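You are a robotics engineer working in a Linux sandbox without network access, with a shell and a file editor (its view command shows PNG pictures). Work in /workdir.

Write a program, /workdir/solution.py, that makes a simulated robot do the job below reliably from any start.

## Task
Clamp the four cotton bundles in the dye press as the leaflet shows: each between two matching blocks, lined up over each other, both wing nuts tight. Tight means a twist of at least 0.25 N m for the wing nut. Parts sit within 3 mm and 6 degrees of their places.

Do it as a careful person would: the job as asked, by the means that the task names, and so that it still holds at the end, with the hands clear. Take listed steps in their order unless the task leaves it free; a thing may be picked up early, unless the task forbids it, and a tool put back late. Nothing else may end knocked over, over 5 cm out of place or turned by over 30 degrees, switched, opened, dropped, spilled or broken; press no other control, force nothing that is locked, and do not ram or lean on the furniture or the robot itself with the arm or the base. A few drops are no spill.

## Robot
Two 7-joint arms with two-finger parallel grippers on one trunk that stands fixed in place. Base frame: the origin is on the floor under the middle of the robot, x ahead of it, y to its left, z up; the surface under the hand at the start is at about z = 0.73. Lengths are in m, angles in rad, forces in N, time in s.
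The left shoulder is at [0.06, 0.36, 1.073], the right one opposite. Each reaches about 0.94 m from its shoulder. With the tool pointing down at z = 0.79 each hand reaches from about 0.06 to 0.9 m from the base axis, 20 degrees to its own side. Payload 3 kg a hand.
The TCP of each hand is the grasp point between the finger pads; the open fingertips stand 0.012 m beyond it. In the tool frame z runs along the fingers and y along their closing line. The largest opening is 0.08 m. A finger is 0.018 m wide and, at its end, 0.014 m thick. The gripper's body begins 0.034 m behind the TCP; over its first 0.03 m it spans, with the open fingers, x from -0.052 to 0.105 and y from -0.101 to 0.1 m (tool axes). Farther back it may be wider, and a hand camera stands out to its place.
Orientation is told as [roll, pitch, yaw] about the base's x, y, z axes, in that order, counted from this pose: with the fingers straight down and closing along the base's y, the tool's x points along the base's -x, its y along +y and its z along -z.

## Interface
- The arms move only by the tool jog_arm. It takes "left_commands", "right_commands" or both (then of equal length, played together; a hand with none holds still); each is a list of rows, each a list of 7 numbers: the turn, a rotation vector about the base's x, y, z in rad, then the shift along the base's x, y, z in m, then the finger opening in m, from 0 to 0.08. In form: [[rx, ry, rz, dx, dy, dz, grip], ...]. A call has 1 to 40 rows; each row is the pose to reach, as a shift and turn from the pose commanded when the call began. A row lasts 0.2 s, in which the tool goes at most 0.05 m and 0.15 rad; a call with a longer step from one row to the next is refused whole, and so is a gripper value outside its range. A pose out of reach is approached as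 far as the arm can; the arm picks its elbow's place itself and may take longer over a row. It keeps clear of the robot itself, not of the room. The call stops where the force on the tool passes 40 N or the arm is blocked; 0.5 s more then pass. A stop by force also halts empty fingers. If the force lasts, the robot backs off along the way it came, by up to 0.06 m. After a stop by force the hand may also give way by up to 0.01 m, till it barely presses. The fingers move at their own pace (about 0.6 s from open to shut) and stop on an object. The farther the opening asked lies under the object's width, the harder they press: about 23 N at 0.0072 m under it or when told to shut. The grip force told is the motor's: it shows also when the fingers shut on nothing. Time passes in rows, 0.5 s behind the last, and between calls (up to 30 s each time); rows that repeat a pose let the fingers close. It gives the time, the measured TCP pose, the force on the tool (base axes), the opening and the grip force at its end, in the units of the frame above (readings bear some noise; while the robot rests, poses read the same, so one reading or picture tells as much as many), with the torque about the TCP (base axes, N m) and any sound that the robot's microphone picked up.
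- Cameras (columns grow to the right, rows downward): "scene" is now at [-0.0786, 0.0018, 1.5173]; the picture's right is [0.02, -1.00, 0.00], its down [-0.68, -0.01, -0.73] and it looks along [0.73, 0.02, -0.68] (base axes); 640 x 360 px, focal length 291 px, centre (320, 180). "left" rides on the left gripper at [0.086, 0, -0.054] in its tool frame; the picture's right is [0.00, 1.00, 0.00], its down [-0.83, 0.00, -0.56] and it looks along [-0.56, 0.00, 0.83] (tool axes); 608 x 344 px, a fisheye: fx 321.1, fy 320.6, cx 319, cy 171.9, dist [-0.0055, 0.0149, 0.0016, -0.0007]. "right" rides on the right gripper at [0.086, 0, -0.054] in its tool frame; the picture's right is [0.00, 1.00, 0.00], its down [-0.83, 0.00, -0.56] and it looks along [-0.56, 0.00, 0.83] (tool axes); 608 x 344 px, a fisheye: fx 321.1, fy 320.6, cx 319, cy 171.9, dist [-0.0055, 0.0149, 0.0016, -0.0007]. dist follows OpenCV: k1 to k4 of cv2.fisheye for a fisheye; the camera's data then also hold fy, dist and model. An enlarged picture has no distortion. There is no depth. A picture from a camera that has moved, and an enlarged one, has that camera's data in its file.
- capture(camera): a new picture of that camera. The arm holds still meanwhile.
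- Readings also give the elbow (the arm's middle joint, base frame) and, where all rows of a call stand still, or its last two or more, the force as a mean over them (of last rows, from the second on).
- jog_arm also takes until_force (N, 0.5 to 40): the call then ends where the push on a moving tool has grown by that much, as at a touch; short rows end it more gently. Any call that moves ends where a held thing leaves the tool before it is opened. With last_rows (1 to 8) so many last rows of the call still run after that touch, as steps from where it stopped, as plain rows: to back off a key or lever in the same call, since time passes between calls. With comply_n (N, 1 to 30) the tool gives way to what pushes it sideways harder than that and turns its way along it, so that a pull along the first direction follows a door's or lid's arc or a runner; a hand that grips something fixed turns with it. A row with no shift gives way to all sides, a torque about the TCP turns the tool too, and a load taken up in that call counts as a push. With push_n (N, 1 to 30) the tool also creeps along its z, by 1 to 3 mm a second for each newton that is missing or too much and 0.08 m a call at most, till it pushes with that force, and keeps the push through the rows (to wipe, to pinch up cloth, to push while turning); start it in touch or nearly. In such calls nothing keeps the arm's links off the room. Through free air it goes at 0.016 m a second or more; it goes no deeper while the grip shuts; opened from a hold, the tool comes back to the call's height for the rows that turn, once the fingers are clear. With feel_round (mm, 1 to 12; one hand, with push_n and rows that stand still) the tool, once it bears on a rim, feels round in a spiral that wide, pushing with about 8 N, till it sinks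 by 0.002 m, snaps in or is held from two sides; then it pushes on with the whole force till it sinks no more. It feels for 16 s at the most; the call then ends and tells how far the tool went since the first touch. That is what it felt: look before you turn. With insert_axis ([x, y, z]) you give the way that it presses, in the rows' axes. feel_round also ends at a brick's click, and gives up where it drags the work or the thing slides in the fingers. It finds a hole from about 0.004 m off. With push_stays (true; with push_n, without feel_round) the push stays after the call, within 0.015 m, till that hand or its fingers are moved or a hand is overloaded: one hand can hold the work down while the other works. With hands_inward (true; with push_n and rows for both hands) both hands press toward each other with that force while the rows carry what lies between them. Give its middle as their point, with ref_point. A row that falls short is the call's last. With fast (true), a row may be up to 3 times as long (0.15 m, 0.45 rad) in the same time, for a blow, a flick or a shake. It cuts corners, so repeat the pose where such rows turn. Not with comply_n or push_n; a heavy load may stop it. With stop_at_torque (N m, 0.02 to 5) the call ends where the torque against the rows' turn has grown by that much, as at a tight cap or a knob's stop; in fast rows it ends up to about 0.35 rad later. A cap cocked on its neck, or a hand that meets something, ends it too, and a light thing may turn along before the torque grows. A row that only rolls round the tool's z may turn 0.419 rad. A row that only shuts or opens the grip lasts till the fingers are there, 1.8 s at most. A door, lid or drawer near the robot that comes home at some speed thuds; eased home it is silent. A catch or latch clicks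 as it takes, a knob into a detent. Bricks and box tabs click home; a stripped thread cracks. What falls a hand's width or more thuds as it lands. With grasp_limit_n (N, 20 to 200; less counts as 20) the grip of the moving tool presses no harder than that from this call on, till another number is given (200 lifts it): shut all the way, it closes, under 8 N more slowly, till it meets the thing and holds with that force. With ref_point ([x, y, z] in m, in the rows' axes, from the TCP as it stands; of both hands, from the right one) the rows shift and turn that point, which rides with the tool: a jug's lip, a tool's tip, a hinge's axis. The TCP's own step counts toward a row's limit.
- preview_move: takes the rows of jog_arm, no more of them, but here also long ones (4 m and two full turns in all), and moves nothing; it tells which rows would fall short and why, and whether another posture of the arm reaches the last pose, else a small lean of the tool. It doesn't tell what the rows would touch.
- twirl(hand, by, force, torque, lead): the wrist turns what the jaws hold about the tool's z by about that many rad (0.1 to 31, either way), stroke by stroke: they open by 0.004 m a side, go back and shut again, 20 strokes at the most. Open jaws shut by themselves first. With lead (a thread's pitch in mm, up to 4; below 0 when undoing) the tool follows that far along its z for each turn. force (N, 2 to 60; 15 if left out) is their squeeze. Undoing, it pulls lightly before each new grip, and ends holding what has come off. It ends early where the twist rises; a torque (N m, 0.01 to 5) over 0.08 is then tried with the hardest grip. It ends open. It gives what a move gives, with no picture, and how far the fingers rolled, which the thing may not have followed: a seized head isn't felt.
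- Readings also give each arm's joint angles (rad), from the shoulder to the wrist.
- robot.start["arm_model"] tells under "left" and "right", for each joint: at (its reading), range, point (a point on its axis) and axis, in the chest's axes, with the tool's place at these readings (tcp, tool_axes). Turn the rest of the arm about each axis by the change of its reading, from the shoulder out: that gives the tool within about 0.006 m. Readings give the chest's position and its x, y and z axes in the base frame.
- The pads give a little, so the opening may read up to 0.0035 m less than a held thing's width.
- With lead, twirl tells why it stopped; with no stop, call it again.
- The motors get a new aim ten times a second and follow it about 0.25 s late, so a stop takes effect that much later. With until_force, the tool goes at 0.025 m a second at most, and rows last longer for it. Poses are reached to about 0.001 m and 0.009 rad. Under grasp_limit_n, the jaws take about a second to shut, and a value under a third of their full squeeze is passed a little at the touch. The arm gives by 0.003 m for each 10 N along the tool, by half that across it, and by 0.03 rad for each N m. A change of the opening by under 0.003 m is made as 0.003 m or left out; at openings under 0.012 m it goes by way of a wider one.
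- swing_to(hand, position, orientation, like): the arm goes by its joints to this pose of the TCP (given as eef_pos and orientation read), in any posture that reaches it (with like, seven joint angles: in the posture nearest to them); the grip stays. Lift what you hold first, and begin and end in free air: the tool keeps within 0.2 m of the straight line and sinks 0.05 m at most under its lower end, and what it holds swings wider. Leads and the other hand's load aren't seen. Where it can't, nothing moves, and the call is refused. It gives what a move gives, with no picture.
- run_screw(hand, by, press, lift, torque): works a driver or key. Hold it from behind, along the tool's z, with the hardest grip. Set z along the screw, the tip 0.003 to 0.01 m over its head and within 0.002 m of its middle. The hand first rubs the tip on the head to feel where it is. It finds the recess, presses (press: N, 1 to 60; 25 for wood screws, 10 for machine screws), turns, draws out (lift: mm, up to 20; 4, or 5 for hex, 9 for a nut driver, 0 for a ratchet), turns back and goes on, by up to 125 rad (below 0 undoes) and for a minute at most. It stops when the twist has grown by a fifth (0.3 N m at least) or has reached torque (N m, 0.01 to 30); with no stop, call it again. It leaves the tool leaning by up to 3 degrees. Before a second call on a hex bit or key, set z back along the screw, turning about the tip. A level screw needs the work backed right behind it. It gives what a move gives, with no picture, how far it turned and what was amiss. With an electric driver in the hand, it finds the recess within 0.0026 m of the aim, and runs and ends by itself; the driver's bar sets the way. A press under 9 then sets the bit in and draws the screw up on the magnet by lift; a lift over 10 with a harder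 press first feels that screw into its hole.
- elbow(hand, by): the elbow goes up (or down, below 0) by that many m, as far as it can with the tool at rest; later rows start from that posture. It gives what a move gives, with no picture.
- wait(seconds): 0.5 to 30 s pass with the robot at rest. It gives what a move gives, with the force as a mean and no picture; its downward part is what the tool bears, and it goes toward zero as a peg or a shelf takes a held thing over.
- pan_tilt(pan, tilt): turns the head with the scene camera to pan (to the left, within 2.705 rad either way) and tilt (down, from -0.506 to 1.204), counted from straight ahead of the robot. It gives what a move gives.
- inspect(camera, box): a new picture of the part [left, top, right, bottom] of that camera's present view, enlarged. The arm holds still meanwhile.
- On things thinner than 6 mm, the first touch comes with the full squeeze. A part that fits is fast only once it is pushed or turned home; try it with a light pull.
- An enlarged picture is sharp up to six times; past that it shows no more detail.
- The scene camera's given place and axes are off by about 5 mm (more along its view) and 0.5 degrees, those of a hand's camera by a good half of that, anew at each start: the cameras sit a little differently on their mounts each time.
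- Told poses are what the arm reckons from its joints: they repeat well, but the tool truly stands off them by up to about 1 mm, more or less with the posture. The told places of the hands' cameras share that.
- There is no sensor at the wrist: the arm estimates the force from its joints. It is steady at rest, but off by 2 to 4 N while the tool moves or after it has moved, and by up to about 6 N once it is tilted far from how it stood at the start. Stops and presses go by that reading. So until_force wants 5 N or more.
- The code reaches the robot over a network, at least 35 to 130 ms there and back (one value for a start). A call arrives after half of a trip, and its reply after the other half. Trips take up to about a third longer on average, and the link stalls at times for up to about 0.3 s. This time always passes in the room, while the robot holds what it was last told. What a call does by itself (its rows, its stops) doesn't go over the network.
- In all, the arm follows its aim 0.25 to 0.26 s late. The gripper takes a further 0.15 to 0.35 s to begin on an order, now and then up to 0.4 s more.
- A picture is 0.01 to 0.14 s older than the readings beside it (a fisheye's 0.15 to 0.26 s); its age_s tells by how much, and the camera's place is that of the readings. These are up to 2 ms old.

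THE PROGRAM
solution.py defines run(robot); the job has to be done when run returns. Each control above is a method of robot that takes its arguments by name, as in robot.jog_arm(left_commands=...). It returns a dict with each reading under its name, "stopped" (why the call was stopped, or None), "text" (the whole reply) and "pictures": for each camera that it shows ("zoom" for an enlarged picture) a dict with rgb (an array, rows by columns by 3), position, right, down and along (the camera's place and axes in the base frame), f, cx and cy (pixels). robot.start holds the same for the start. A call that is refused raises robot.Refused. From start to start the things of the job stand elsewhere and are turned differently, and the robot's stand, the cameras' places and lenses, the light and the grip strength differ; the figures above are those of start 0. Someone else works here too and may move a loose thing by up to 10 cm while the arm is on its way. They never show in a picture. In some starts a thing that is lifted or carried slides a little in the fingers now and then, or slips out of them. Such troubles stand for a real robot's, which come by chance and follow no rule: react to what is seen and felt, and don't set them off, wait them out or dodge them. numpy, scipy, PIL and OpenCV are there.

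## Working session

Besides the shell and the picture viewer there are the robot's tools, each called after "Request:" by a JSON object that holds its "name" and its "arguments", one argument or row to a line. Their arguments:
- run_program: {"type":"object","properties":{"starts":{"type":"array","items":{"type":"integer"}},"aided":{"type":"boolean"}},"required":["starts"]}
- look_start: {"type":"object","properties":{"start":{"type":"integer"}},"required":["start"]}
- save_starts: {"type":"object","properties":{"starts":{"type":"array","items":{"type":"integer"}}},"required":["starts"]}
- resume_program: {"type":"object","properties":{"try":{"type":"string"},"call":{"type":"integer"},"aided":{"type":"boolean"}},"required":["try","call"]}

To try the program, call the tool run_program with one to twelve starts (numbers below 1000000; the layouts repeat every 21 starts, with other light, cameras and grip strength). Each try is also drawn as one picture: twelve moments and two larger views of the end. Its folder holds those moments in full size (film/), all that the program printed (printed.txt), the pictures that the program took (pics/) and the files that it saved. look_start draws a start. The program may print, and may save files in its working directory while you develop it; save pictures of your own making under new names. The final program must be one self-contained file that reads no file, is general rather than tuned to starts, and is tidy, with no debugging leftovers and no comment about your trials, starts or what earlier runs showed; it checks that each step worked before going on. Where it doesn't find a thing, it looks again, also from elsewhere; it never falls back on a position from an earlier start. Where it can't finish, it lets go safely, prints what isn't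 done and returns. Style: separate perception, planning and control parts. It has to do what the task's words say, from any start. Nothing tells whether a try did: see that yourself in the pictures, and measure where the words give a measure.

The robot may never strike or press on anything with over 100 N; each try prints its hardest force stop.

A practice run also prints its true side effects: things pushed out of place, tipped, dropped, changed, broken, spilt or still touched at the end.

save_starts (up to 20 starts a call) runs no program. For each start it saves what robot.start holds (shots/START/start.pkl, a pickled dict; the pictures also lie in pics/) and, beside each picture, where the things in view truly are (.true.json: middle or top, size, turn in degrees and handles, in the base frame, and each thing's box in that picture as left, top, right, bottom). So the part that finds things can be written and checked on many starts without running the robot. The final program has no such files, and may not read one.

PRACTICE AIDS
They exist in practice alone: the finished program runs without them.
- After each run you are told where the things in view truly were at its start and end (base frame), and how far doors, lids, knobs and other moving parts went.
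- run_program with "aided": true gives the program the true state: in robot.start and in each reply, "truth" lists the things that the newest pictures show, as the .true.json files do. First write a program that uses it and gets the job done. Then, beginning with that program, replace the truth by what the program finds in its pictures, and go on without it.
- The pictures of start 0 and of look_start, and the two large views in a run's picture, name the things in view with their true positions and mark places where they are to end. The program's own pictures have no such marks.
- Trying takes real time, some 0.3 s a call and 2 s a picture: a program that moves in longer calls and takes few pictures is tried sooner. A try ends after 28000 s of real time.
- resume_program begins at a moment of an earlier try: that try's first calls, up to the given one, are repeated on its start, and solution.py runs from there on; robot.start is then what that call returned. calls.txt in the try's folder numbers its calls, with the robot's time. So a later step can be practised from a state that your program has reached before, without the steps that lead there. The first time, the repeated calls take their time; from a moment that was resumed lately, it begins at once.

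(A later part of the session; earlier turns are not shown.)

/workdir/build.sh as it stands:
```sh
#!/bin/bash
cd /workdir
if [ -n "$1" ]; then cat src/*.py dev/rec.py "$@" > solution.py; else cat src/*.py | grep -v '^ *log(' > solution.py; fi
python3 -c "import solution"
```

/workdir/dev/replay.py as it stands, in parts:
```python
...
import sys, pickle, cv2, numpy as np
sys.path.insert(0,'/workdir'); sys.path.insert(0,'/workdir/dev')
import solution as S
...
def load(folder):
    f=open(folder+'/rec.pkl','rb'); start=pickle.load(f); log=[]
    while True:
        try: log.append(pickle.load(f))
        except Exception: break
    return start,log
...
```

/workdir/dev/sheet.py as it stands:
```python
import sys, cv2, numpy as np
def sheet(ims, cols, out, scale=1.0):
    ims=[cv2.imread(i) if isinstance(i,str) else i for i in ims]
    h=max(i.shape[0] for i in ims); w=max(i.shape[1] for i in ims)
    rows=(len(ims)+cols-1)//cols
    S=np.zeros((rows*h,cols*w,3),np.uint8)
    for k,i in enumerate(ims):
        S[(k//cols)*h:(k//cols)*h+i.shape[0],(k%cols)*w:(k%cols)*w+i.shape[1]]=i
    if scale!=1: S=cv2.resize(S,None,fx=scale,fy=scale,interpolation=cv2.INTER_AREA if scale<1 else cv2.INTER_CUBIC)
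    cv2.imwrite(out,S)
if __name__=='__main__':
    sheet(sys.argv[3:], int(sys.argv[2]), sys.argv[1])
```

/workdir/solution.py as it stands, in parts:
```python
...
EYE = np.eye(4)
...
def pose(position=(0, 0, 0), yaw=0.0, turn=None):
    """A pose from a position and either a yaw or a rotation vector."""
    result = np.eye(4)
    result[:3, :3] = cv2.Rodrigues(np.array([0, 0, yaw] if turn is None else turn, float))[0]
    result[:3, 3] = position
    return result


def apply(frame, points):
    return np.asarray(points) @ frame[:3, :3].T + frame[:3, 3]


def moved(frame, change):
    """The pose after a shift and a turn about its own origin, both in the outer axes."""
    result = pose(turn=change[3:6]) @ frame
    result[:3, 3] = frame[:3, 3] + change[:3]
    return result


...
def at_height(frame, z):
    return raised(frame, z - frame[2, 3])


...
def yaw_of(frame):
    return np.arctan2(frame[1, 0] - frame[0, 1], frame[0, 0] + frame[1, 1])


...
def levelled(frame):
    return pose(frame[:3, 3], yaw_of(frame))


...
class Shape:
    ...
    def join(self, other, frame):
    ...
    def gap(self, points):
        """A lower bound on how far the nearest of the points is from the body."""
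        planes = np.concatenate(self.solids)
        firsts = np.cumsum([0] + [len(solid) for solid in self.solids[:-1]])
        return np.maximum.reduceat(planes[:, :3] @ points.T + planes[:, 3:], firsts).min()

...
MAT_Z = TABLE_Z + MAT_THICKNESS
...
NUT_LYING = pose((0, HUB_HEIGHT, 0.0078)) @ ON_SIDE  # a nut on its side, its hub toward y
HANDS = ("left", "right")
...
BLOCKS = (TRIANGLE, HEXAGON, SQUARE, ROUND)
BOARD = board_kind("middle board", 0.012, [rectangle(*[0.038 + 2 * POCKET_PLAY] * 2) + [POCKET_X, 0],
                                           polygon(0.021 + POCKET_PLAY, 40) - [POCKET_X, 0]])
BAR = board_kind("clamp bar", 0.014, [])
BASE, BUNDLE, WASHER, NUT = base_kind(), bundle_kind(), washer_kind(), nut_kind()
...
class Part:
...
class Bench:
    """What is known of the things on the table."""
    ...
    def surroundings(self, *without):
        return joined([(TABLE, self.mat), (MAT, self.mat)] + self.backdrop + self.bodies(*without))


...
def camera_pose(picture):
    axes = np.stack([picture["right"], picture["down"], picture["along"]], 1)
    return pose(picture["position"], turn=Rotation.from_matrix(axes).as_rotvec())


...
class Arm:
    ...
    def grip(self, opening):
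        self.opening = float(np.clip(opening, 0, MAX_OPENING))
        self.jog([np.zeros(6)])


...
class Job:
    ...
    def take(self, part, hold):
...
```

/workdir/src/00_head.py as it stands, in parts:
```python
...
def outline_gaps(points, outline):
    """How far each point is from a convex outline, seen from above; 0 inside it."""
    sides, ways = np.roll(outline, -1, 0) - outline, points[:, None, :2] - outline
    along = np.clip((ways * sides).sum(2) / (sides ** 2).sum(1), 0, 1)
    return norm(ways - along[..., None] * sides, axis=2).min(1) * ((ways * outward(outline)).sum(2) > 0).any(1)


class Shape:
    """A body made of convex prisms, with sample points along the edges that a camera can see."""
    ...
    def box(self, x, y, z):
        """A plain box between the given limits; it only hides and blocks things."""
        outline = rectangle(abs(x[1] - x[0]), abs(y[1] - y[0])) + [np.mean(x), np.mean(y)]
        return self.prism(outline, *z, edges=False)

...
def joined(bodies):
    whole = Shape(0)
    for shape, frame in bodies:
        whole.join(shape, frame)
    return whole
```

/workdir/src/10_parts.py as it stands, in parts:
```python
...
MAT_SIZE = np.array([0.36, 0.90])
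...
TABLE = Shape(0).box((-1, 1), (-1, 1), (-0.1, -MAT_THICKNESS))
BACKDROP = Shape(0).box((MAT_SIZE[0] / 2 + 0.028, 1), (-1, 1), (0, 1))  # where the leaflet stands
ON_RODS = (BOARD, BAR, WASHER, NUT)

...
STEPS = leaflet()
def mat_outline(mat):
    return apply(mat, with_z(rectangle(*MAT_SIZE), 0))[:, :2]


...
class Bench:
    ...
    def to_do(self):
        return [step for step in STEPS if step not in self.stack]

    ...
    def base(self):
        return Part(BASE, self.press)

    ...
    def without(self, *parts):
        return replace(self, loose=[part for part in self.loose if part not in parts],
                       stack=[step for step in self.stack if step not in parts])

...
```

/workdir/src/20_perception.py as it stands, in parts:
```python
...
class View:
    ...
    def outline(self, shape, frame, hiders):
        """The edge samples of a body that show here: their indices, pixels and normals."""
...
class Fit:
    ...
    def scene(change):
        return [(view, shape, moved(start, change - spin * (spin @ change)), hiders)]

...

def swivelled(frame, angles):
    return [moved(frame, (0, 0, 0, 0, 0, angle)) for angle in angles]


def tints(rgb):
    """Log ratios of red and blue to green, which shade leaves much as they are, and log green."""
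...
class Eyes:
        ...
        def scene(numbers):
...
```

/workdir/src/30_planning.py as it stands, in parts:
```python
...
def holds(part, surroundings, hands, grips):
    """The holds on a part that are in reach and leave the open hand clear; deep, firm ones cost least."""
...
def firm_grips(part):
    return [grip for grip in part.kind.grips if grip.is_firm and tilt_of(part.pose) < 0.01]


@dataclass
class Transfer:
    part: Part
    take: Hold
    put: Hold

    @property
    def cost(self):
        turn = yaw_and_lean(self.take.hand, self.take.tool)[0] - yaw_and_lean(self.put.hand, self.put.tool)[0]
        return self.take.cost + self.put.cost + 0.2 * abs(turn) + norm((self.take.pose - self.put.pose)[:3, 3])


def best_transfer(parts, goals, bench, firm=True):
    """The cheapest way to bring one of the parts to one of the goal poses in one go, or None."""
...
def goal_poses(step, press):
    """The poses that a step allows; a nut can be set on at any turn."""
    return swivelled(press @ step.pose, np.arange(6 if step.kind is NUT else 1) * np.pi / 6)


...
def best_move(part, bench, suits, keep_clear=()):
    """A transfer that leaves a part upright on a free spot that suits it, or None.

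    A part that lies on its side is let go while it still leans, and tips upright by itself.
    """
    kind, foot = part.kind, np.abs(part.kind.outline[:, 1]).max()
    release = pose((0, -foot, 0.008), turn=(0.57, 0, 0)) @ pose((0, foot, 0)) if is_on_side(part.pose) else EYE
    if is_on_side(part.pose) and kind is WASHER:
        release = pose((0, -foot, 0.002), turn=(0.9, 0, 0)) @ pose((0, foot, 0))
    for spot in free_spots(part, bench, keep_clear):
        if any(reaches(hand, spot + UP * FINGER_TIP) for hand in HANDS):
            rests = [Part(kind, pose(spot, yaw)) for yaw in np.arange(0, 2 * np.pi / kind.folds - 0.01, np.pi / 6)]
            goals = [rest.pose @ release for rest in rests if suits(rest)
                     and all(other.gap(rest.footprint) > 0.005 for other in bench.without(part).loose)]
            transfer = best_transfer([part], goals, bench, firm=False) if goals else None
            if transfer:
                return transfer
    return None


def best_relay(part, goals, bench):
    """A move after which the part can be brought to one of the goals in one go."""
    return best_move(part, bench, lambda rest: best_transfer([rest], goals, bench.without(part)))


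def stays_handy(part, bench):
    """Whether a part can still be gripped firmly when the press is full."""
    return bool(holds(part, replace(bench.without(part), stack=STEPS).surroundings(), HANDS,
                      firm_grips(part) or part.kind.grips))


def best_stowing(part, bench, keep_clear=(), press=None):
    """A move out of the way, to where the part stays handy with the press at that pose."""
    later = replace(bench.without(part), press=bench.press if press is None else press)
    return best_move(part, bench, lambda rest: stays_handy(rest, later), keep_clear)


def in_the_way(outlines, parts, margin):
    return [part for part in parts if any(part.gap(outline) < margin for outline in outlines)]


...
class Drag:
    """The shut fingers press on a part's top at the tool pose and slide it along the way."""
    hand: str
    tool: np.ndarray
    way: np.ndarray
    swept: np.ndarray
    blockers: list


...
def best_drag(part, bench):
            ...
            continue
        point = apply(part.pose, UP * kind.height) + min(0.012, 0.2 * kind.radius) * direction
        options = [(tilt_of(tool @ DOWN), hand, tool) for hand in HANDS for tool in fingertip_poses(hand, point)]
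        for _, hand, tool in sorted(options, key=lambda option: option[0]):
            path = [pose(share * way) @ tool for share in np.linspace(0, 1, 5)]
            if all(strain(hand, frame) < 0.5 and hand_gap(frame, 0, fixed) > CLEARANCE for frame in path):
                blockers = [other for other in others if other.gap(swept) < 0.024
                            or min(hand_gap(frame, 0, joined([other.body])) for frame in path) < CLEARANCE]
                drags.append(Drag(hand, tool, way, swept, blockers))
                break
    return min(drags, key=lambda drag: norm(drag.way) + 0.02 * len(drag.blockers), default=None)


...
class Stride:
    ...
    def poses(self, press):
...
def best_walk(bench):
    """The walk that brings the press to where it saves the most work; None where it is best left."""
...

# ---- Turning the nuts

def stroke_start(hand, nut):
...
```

View /tmp/s.png

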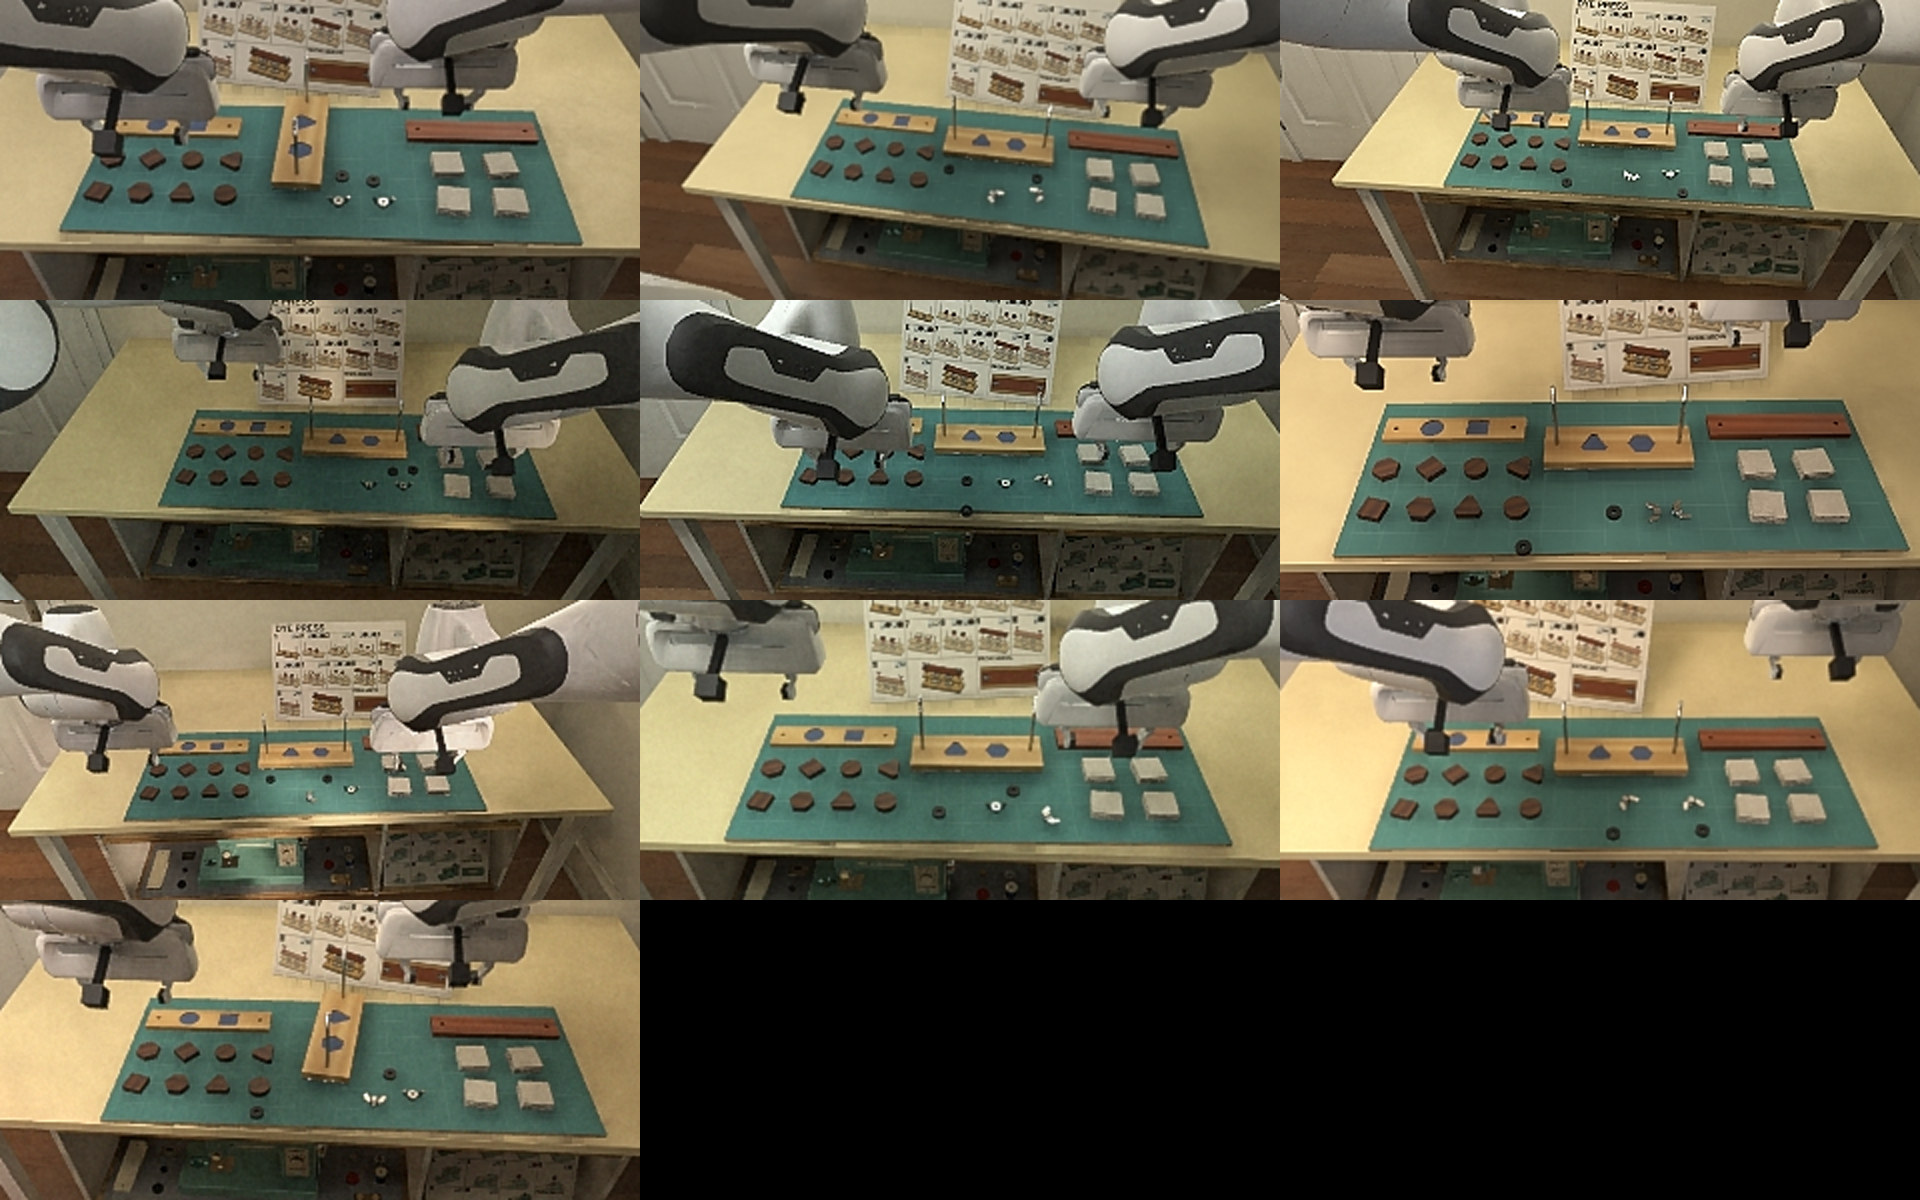

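```bash
cd /workdir && python3 - <<'E'
import json,numpy as np
np.set_printoptions(precision=3,suppress=True,linewidth=220)
for i in range(10):
    th={}
    for c in ('scene','left','right'):
        for t in json.load(open(f'shots/{i}/pics/000_{c}.true.json'))['things']: th[(t['name'],tuple(t['centre']))]=t
    th=list(th.values())
    print(i,[(t['name'][:6],t['centre'][:2],t['yaw']) for t in th if t['name'] in('press base','middle board','clamp bar') or 'wash' in t['name'] or 'nut' in t['name']])
print([t['name'] for t in th])
E
cat runs/010_start2/printed.txt | tail -30
```

```text
0 [('press ', [0.794, 0.054], 177.0), ('middle', [0.841, 0.314], -91.0), ('clamp ', [0.829, -0.286], -91.0), ('thick ', [0.702, -0.024], 9.0)]
1 [('press ', [0.72, 0.054], -90.0), ('middle', [0.778, 0.355], -90.0), ('clamp ', [0.782, -0.245], -90.0), ('thick ', [0.637, -0.045], 179.0)]
2 [('press ', [0.864, 0.025], -90.0), ('middle', [0.923, 0.325], -90.0), ('clamp ', [0.924, -0.275], -90.0), ('thick ', [0.677, 0.165], 100.0)]
3 [('press ', [0.777, -0.035], -90.0), ('middle', [0.837, 0.265], -90.0), ('clamp ', [0.836, -0.335], -90.0), ('thick ', [0.687, -0.13], 24.0)]
4 [('press ', [0.83, -0.04], -90.0), ('middle', [0.888, 0.26], -90.0), ('clamp ', [0.891, -0.34], -90.0), ('thick ', [0.698, 0.011], 71.0)]
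5 [('press ', [0.673, -0.042], -90.0), ('middle', [0.732, 0.258], -90.0), ('clamp ', [0.734, -0.342], -90.0), ('thick ', [0.534, -0.031], 19.0)]
6 [('press ', [0.872, -0.006], -90.0), ('middle', [0.934, 0.294], -90.0), ('clamp ', [0.929, -0.306], -90.0), ('thick ', [0.781, -0.061], -144.0)]
7 [('press ', [0.778, -0.004], -89.0), ('middle', [0.831, 0.298], -89.0), ('clamp ', [0.845, -0.302], -89.0), ('thick ', [0.625, 0.063], 145.0)]
8 [('press ', [0.717, -0.037], -89.0), ('middle', [0.774, 0.264], -89.0), ('clamp ', [0.78, -0.336], -89.0), ('thick ', [0.538, -0.18], -136.0)]
9 [('press ', [0.79, 0.024], 174.0), ('middle', [0.827, 0.294], -89.0), ('clamp ', [0.838, -0.306], -89.0), ('thick ', [0.69, -0.084], -38.0)]
['press base', 'middle board', 'clamp bar', 'triangle block', 'triangle block', 'cotton bundle', 'hexagon block', 'hexagon block', 'cotton bundle', 'round block', 'round block', 'cotton bundle', 'square block', 'square block', 'cotton bundle', 'thick washer']
   wing nut [ 1.015 -0.162  0.745] 1.97;   wing nut [ 0.643 -0.125  0.747] 0.59;   wing nut [ 1.02  -0.074  0.745] 0.38;   wing nut [ 0.723 -0.09   0.75 ] 0.0;   wing nut [ 1.016 -0.039  0.749] 0.35;   wing nut [0.709 0.01  0.747] 1.57;   wing nut [ 1.021 -0.092  0.743] 1.97;   wing nut [1.042 0.031 0.743] 1.81;   wing nut [1.037 0.049 0.741] 2.01;   wing nut [1.031 0.096 0.745] 0.97;
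parts 24 max mm/deg/wrong [8.  0.5 0. ] press [0.9 0.2 0. ]
cpu 11
```

```bash
cd /workdir && python3 - <<'E'
import re
s=open('src/20_perception.py').read()
s=s.replace('''def swivelled(frame, angles):
    return [moved(frame, (0, 0, 0, 0, 0, angle)) for angle in angles]


''','')
open('src/20_perception.py','w').write(s)
s=open('src/30_planning.py').read()
s=s.replace('''class Transfer:
    part: Part
    take: Hold
    put: Hold
''','''class Transfer:
    part: Part
    take: Hold
    put: Hold
    step: Part = None  # the leaflet's step that it does, if any
''')
s=s.replace('''    kind, foot = part.kind, np.abs(part.kind.outline[:, 1]).max()
''','''    kind, foot = part.kind, np.abs(part.kind.outline[:, 1]).max()
    if not holds(part, bench.without(part).surroundings(), HANDS, kind.grips):
        return None
''')
s=s.replace('''# ---- Turning the nuts
''','''# ---- What to do next

def clearing_moves(blockers, bench, keep_clear, press=None):
    return (best_stowing(part, bench, keep_clear, press) for part in blockers)


def options(bench):
    """What could be done toward the leaflet's next step, the best first; None for what isn't possible."""
    strays = in_the_way([bench.base.footprint], bench.loose, 1e-6)
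    step = bench.to_do[0]
    yield from clearing_moves([part for part in strays if part.kind is not step.kind], bench, ())
    walk = None if bench.stack else best_walk(bench)
    if walk:
        yield from clearing_moves(walk.blockers, bench, walk.swept, walk.goal) if walk.blockers else [walk]
    cramped = [part for part in bench.loose if part.kind is not step.kind and not stays_handy(part, bench)]
    yield from clearing_moves(cramped, bench, ())

    parts = [part for part in strays if part.kind is step.kind] or [part for part in bench.loose if part.kind is step.kind]
    goals = goal_poses(step, bench.press)
    transfer = best_transfer(parts, goals, bench)
    yield transfer and replace(transfer, step=step)
    yield from (best_relay(part, goals, bench) for part in parts)
    for drag in filter(None, (best_drag(part, bench) for part in parts)):
        yield from clearing_moves(drag.blockers, bench, [drag.swept]) if drag.blockers else [drag]


def next_action(bench):
    return next(filter(None, options(bench)), None)


# ---- Turning the nuts
''')
s=s.replace('''    """The shut fingers press on a part's top at the tool pose and slide it along the way."""
''','''    """The shut fingers press on a part's top at the tool pose and slide it along the way."""
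    part: Part
''').replace('Drag(hand, tool, way, swept, blockers)','Drag(part, hand, tool, way, swept, blockers)')
open('src/30_planning.py','w').write(s)
E
cat > dev/plan_sim.py <<'E'
import sys,json,time,numpy as np,cv2
sys.path.insert(0,'/workdir'); sys.path.insert(0,'/workdir/dev')
from solution import *
from sheet import sheet
np.set_printoptions(precision=3,suppress=True,linewidth=200)
K={k.name:k for k in BLOCKS+(BOARD,BAR,BUNDLE)}
def truth(i):
    th={}
    for c in ('scene','left','right'):
        for t in json.load(open(f'/workdir/shots/{i}/pics/000_{c}.true.json'))['things']: th[(t['name'],tuple(t['centre']))]=t
    return list(th.values())
def layout(i,seed=0):
    rng=np.random.default_rng(i*100+seed)
    th=truth(i if i<10 else int(rng.integers(10)))
    P=lambda t:pose((*t['centre'][:2],MAT_Z),np.radians(t['yaw']))
    loose=[Part(K[t['name']],P(t)) for t in th if t['name'] in K]
    press=P(th[0]); a,b=loose[0].pose,loose[1].pose
    mat=pose((a+b)[:3,3]/2,yaw_of(a)+np.pi/2)@pose((-0.095,0,0))
    if i>=10:
        T=pose((rng.uniform(0.63,0.855),rng.uniform(-0.06,0.06),MAT_Z),rng.uniform(-.03,.03))@inv(mat)
        mat,press=T@mat,T@press
        for p in loose: p.pose=T@p.pose
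    bench=Bench(mat,press,[],loose)
    for k in (WASHER,WASHER,NUT,NUT):
        while True:
            p=Part(k,mat@pose((rng.uniform(-0.17,-0.03) if k is WASHER else rng.uniform(-0.13,-0.09),rng.uniform(-0.16,0.14 if k is WASHER else 0.03),0),rng.uniform(-3.14,3.14))@(NUT_LYING if k is NUT and rng.random()<0.6 else EYE))
            if min(o.gap(p.footprint) for o in [bench.base,*bench.loose])>0.003 and p.gap(bench.base.footprint)>0: break
        bench.loose.append(p)
    return bench
def draw(bench,extra=(),label=''):
    im=np.full((300,520,3),255,np.uint8); c=bench.mat[:2,3]
    px=lambda o:np.c_[260-(o[:,1]-c[1])*520,150-(o[:,0]-c[0])*520].round().astype(np.int32)
    cv2.polylines(im,[px(mat_outline(bench.mat))],True,(0,150,0))
    for o in extra: cv2.polylines(im,[px(o)],True,(255,200,200))
    for p in [bench.base,*bench.loose]: cv2.polylines(im,[px(p.footprint)],True,(0,0,200) if p.kind in(NUT,WASHER) else (0,0,0))
    cv2.putText(im,label,(4,16),0,0.5,(0,0,0)); return im
def simulate(i,seed=0,ims=None):
    b=layout(i,seed); out=[]; T=[]; p0=b.press.copy()
    if ims is not None: ims.append(draw(b,label=str(i)))
    for n in range(70):
        if not b.to_do: break
        t=time.time(); a=next_action(b); T.append(time.time()-t)
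        if a is None: out.append('STUCK '+b.to_do[0].kind.name); break
        if isinstance(a,Walk):
            for s in a.strides: b.press=s.poses(b.press)[-1]
            out.append('WALK(%.3f,%.3f,%d)'%(*b.press[:2,3],np.degrees(yaw_of(b.press))))
            if ims is not None: ims.append(draw(b,a.swept,'walk'))
        elif isinstance(a,Drag): a.part.pose=pose(a.way)@a.part.pose; out.append('DRAG-%s%d'%(a.part.kind.name[:3],norm(a.way)*1000))
        elif a.step: b.loose.remove(a.part); b.stack.append(a.step); out.append(a.take.hand[0].upper())
        else:
            a.part.pose=at_height(levelled(a.put.pose),MAT_Z if a.put.pose[2,3]<MAT_Z+0.03 else a.put.pose[2,3]); out.append('(%s:%s%s)'%(a.take.hand[0],a.part.kind.name[:3],'' if a.take.grip.is_firm else '*'))
    if ims is not None and b.to_do: ims.append(draw(b,label='stuck'))
    print(i,p0[:2,3],'%d'%np.degrees(yaw_of(p0)),'n',len(out),'t %.0f/%.0f'%(max(T),sum(T)),' '.join(out),flush=True)
    return b
if __name__=='__main__':
    ims=[]
    for i in eval(sys.argv[1]): simulate(i,0,ims)
    sheet(ims,4,'/tmp/s.png')
E
./build.sh && timeout 560 python3 dev/plan_sim.py 'range(10)'
```

```text
0 [0.794 0.054] 177 n 25 t 15/153 WALK(0.730,0.000,-90) (l:was) L (l:tri) L R R L L (l:rou) (l:squ) DRAG-mid34 L L L R R L L DRAG-cla25 R L R L STUCK wing nut
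1 [0.72  0.054] -90 n 29 t 61/257 (l:win*) L (l:tri) L L R L L (l:squ) DRAG-mid25 L L L (r:cot) L R L L DRAG-cla34 R L L L DRAG-win34 DRAG-win44 DRAG-win34 DRAG-win45 (l:win*) R
2 [0.864 0.025] -90 n 70 t 11/147 (l:was) (r:was) (r:win*) (l:win*) WALK(0.730,0.000,-90) L L R R L L (l:rou) (l:squ) (l:was) (l:was) (l:was) (l:was) (l:was) (l:was) (l:was) (l:was) (l:was) (l:was) (l:was) (l:was) (l:was) (l:was) (l:was) (l:was) (l:was) (l:was) (l:was) (l:was) (l:was) (l:was) (l:was) (l:was) (l:was) (l:was) (l:was) (l:was) (l:was) (l:was) (l:was) (l:was) (l:was) (l:was) (l:was) (l:was) (l:was) (l:was) (l:was) (l:was) (l:was) (l:was) (l:was) (l:was) (l:was) (l:was) (l:was) (l:was) (l:was) (l:was) (l:was) (l:was) (l:was) (l:was) (l:was) (l:was) (l:was)
```

```bash
cd /workdir && for d in runs/004* runs/010* runs/016*; do echo $d $(stat -c '%y' $d/solution.py | cut -c12-19) $(stat -c '%y' $d/printed.txt | cut -c12-19) $(stat -c '%y' $d/film.png | cut -c12-19) $(tail -1 $d/calls.txt | cut -c1-60); done; ls -la --time-style=full-iso runs/010_start2/pics | head -8;  ls -la --time-style=full-iso runs/010_start4/pics | head -8
```

```text
runs/004_start1 00:30:30 00:30:30 00:00:00 6 9.2 s inspect
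runs/004_start2 00:30:14 00:30:14 00:00:00 6 7.8 s inspect
runs/004_start3 00:30:30 00:30:30 00:00:00 6 8.1 s inspect
runs/004_start4 00:30:14 00:30:15 00:00:00 6 7.5 s inspect
runs/004_start6 00:30:15 00:30:15 00:00:00 6 8.3 s inspect
runs/004_start7 00:30:30 00:30:30 00:00:00 6 7.5 s inspect
runs/004_start8 00:30:30 00:30:30 00:00:00 6 7.3 s inspect
runs/004_start9 00:30:14 00:30:15 00:00:00 6 9.1 s inspect
runs/010_start0 00:54:57 00:55:39 00:00:00 30 35.6 s inspect
runs/010_start2 00:54:57 00:55:44 00:00:00 29 34.9 s inspect
runs/010_start4 00:54:58 00:55:42 00:00:00 29 36.1 s inspect
runs/010_start5 00:54:57 00:55:41 00:00:00 35 34.5 s inspect
runs/016_start1 02:04:32 02:10:27 00:00:00 235 318.0 s inspect
runs/016_start8 02:04:32 02:11:24 00:00:00 281 367.0 s jog_arm
total 8160
drwxr-xr-x 2 agent agent   4096 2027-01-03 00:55:39.507311010 +0000 .
drwxr-xr-x 4 agent agent   4096 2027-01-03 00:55:50.042748436 +0000 ..
-rw-r--r-- 1 agent agent    269 1970-01-01 00:00:00.000000000 +0000 000_left.json
-rw-r--r-- 1 agent agent 258001 1970-01-01 00:00:00.000000000 +0000 000_left.png
-rw-r--r-- 1 agent agent    270 1970-01-01 00:00:00.000000000 +0000 000_right.json
-rw-r--r-- 1 agent agent 259255 1970-01-01 00:00:00.000000000 +0000 000_right.png
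-rw-r--r-- 1 agent agent    198 1970-01-01 00:00:00.000000000 +0000 000_scene.json
total 8884
drwxr-xr-x 2 agent agent   4096 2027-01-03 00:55:40.359286860 +0000 .
drwxr-xr-x 4 agent agent   4096 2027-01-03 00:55:47.634748544 +0000 ..
-rw-r--r-- 1 agent agent    269 1970-01-01 00:00:00.000000000 +0000 000_left.json
-rw-r--r-- 1 agent agent 288469 1970-01-01 00:00:00.000000000 +0000 000_left.png
-rw-r--r-- 1 agent agent    269 1970-01-01 00:00:00.000000000 +0000 000_right.json
-rw-r--r-- 1 agent agent 276788 1970-01-01 00:00:00.000000000 +0000 000_right.png
-rw-r--r-- 1 agent agent    198 1970-01-01 00:00:00.000000000 +0000 000_scene.json
```

```bash
cd /workdir && ls runs/010_start2/pics/*.png | head -20; python3 - <<'E'
import cv2,sys,glob
sys.path.insert(0,'dev')
from sheet import sheet
ims=[sorted(glob.glob(f'runs/{d}/pics/*scene.png'))[-1] for d in ('004_start1','004_start2','004_start3','004_start4','004_start6','004_start7','004_start8','004_start9','010_start0')]
print(ims)
sheet([cv2.resize(cv2.imread(i)[40:200,180:460],None,fx=2,fy=2,interpolation=cv2.INTER_CUBIC) for i in ims],3,'/tmp/s.png',1)
E
```

```text
runs/010_start2/pics/000_left.png
runs/010_start2/pics/000_right.png
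runs/010_start2/pics/000_scene.png
runs/010_start2/pics/004_scene.png
runs/010_start2/pics/005_zoom.png
runs/010_start2/pics/006_zoom.png
runs/010_start2/pics/007_zoom.png
runs/010_start2/pics/009_zoom.png
runs/010_start2/pics/012_zoom.png
runs/010_start2/pics/013_zoom.png
runs/010_start2/pics/017_zoom.png
runs/010_start2/pics/019_zoom.png
runs/010_start2/pics/020_zoom.png
runs/010_start2/pics/023_zoom.png
runs/010_start2/pics/024_scene.png
runs/010_start2/pics/025_zoom.png
runs/010_start2/pics/026_zoom.png
runs/010_start2/pics/027_zoom.png
runs/010_start2/pics/028_zoom.png
runs/010_start2/pics/029_zoom.png
['runs/004_start1/pics/000_scene.png', 'runs/004_start2/pics/000_scene.png', 'runs/004_start3/pics/000_scene.png', 'runs/004_start4/pics/000_scene.png', 'runs/004_start6/pics/000_scene.png', 'runs/004_start7/pics/000_scene.png', 'runs/004_start8/pics/000_scene.png', 'runs/004_start9/pics/000_scene.png', 'runs/010_start0/pics/024_scene.png']
```

View /tmp/s.png

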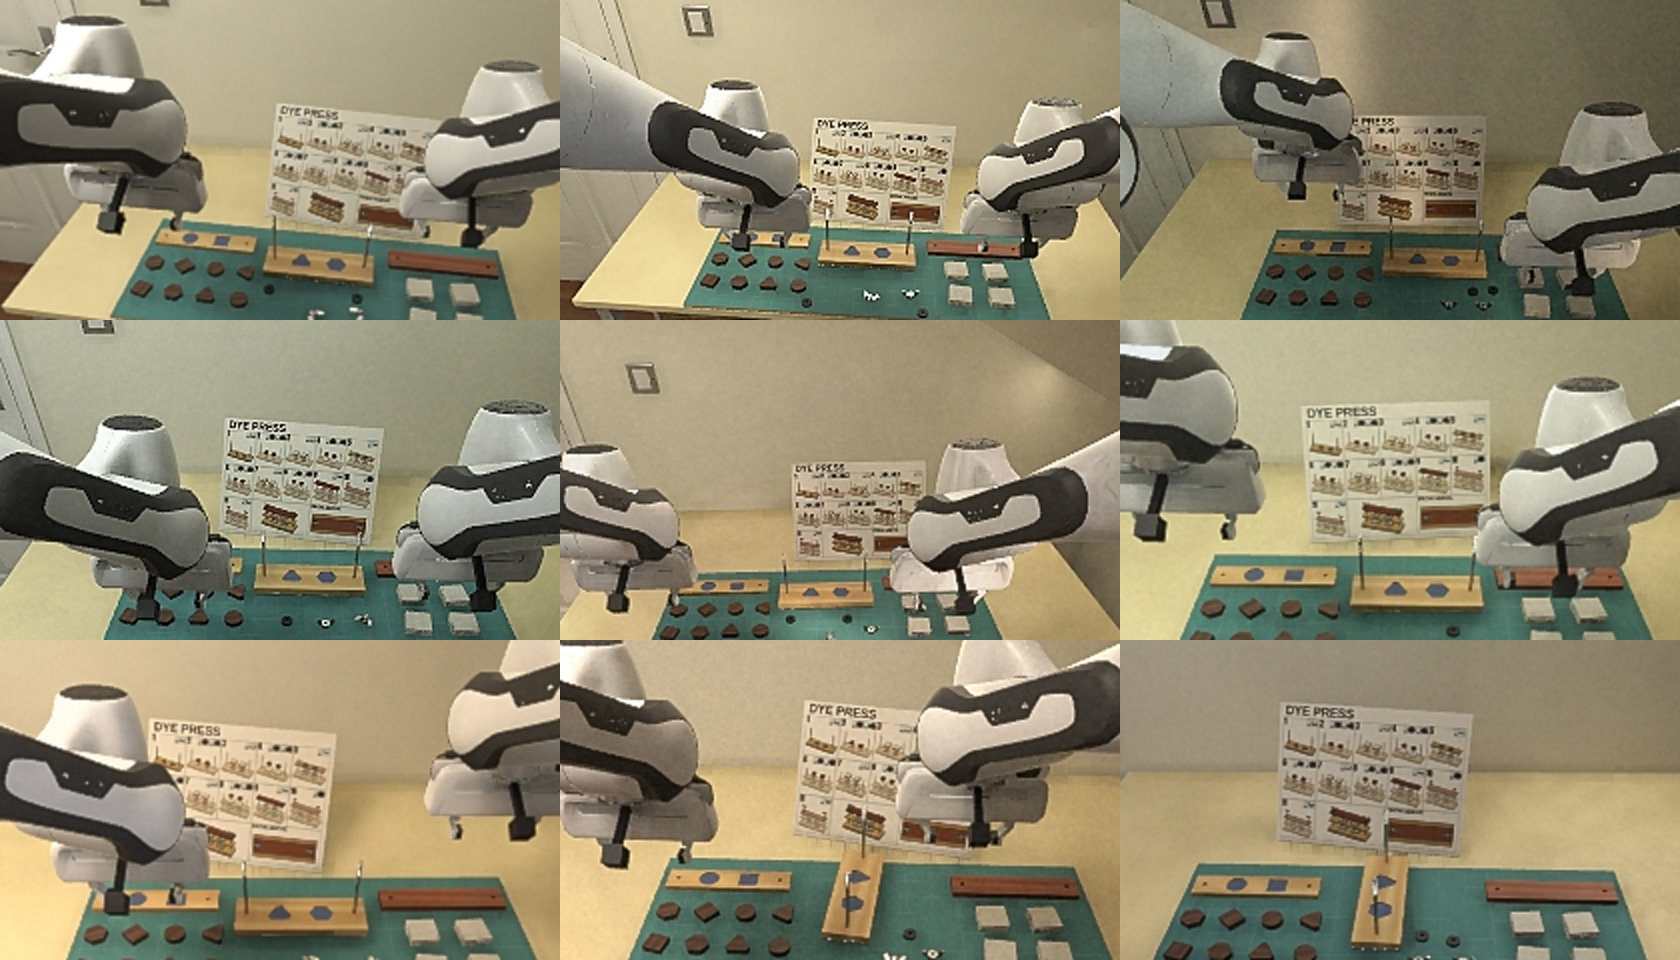

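```bash
cd /workdir && python3 - <<'E'
import json,numpy as np
from scipy.optimize import least_squares
from solution import *
np.set_printoptions(precision=3,suppress=True)
for path,off,c in (('runs/010_start0/pics/024_scene.json',(1120,640),[(1281,703),(1472,715),(1278,841),(1464,855)]),('runs/004_start4/pics/000_scene.json',(0,320),[(225,418),(378,433),(222,536),(368,549)]),('runs/004_start2/pics/000_scene.json',(560,0),[(813,118),(956,126),(811,220),(946,227)])):
    d=json.load(open(path)); d={k:np.array(v) if isinstance(v,list) else v for k,v in d.items()}
    px=(np.array(c)-off)/2+[180,40]; C=camera_pose(d)
    def f(p):
        x,y,yaw,lean,w,h=p; T=pose((x,y,0.735),yaw)@pose(turn=(0,lean,0))
        q=apply(inv(C)@T,[[0,w/2,h],[0,-w/2,h],[0,w/2,0],[0,-w/2,0]])
        return (q[:,:2]/q[:,2:]*d['f']+[d['cx'],d['cy']]-px).ravel()
    r=least_squares(f,[1,0,0,.2,.4,.3]); print(r.x,r.fun)
E
```

```text
[ 0.995  0.095 -0.098  0.561  0.422  0.3  ] [-0.     0.623  0.941 -0.528 -0.045  0.181 -0.94  -0.257]
[ 1.013  0.012 -0.121  0.438  0.398  0.302] [ 0.114  1.295  1.122 -1.113 -0.193 -0.218 -1.138  0.067]
[ 1.048 -0.011 -0.012  0.485  0.417  0.296] [ 0.207  0.599  0.233 -0.556 -0.234 -0.176 -0.231  0.141]
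```

```bash
cd /workdir && python3 - <<'E'
s=open('src/10_parts.py').read()
s=s.replace('''BACKDROP = Shape(0).box((MAT_SIZE[0] / 2 + 0.028, 1), (-1, 1), (0, 1))  # where the leaflet stands
''','''BACKDROP = joined([(Shape(0).box((0, 1), (-1, 1), (0, 1)), pose((0.2, 0, 0), turn=(0, 0.35, 0)))])  # the leaflet's room
''')
open('src/10_parts.py','w').write(s)
s=open('src/30_planning.py').read()
s=s.replace('''    return [part for part in parts if any(part.gap(outline) < margin for outline in outlines)]
''','''    middles = np.array([part.middle for part in parts]).reshape(-1, 3)
    gaps = np.transpose([outline_gaps(middles, outline) for outline in outlines])
    return [part for part, row in zip(parts, gaps) if any(
        gap < 1.2 * part.kind.radius + margin and part.gap(outline) < margin for outline, gap in zip(outlines, row))]
''')
s=s.replace('''    """Whether a part can still be gripped firmly when the press is full."""
    return bool(holds(part, replace(bench.without(part), stack=STEPS).surroundings(), HANDS,
                      firm_grips(part) or part.kind.grips))
''','''    """Whether a part can still be gripped, firmly if it lies flat, when its turn comes."""
    turn = max(index for index, step in enumerate(STEPS) if step.kind is part.kind)
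    others = [other for other in bench.without(part).loose if other.kind in [step.kind for step in STEPS[turn:]]]
    later = replace(bench, stack=STEPS[:turn], loose=others)
    return bool(holds(part, later.surroundings(), HANDS, firm_grips(part) or part.kind.grips))
''')
open('src/30_planning.py','w').write(s)
E
./build.sh; cat > /tmp/prof.py <<'E'
import sys; sys.path.insert(0,'/workdir/dev')
from plan_sim import *
import cProfile,pstats
ims=[]
pr=cProfile.Profile(); pr.enable(); simulate(0,0,ims); pr.disable()
sheet(ims,3,'/tmp/s.png')
pstats.Stats(pr).sort_stats('cumtime').print_stats(24)
E
timeout 500 python3 /tmp/prof.py | grep -v '^$' | cut -c1-150
```

```text
0 [0.794 0.054] 177 n 20 t 12/88 WALK(0.730,0.000,-90) (l:was) L L R R L L L L L R R L L R L R L STUCK wing nut
         37761492 function calls (37761476 primitive calls) in 88.387 seconds
   Ordered by: cumulative time
   List reduced from 299 to 24 due to restriction <24>
   ncalls  tottime  percall  cumtime  percall filename:lineno(function)
        1    0.000    0.000   88.408   88.408 /workdir/dev/plan_sim.py:37(simulate)
       20    0.000    0.000   88.379    4.419 /workdir/solution.py:1447(next_action)
    32/20    0.000    0.000   88.378    4.419 {built-in method builtins.next}
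       57    0.002    0.000   88.378    1.550 /workdir/solution.py:1427(options)
       18    0.062    0.003   58.794    3.266 /workdir/solution.py:1238(best_move)
       56    0.000    0.000   58.781    1.050 /workdir/solution.py:1424(<genexpr>)
       17    0.000    0.000   58.781    3.458 /workdir/solution.py:1273(best_stowing)
     5891    0.447    0.000   52.357    0.009 /workdir/solution.py:1169(holds)
     2966    0.287    0.000   52.067    0.018 /workdir/solution.py:1265(stays_handy)
    17457    8.274    0.000   46.283    0.003 /workdir/solution.py:1103(hand_gap)
     2809    0.011    0.000   43.246    0.015 /workdir/solution.py:1276(<lambda>)
    17577    5.210    0.000   29.603    0.002 /workdir/solution.py:129(box_gap)
  1775627   26.861    0.000   26.861    0.000 {method 'reduce' of 'numpy.ufunc' objects}
        3    0.008    0.003   15.713    5.238 /workdir/solution.py:1407(best_walk)
    75568    0.057    0.000   15.310    0.000 {method 'max' of 'numpy.ndarray' objects}
   121676    5.443    0.000   15.171    0.000 /workdir/solution.py:1056(posture)
     3435    0.047    0.000   12.253    0.004 /workdir/solution.py:483(surroundings)
     6870    0.051    0.000   12.151    0.002 /workdir/solution.py:226(joined)
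    78612    4.365    0.000   12.067    0.000 /workdir/solution.py:192(join)
      438    0.019    0.000   10.674    0.024 /workdir/solution.py:1202(best_transfer)
      867    0.156    0.000   10.628    0.012 /workdir/solution.py:1394(awkwardness)
    68712    0.099    0.000   10.161    0.000 /workdir/solution.py:1079(reaches)
```

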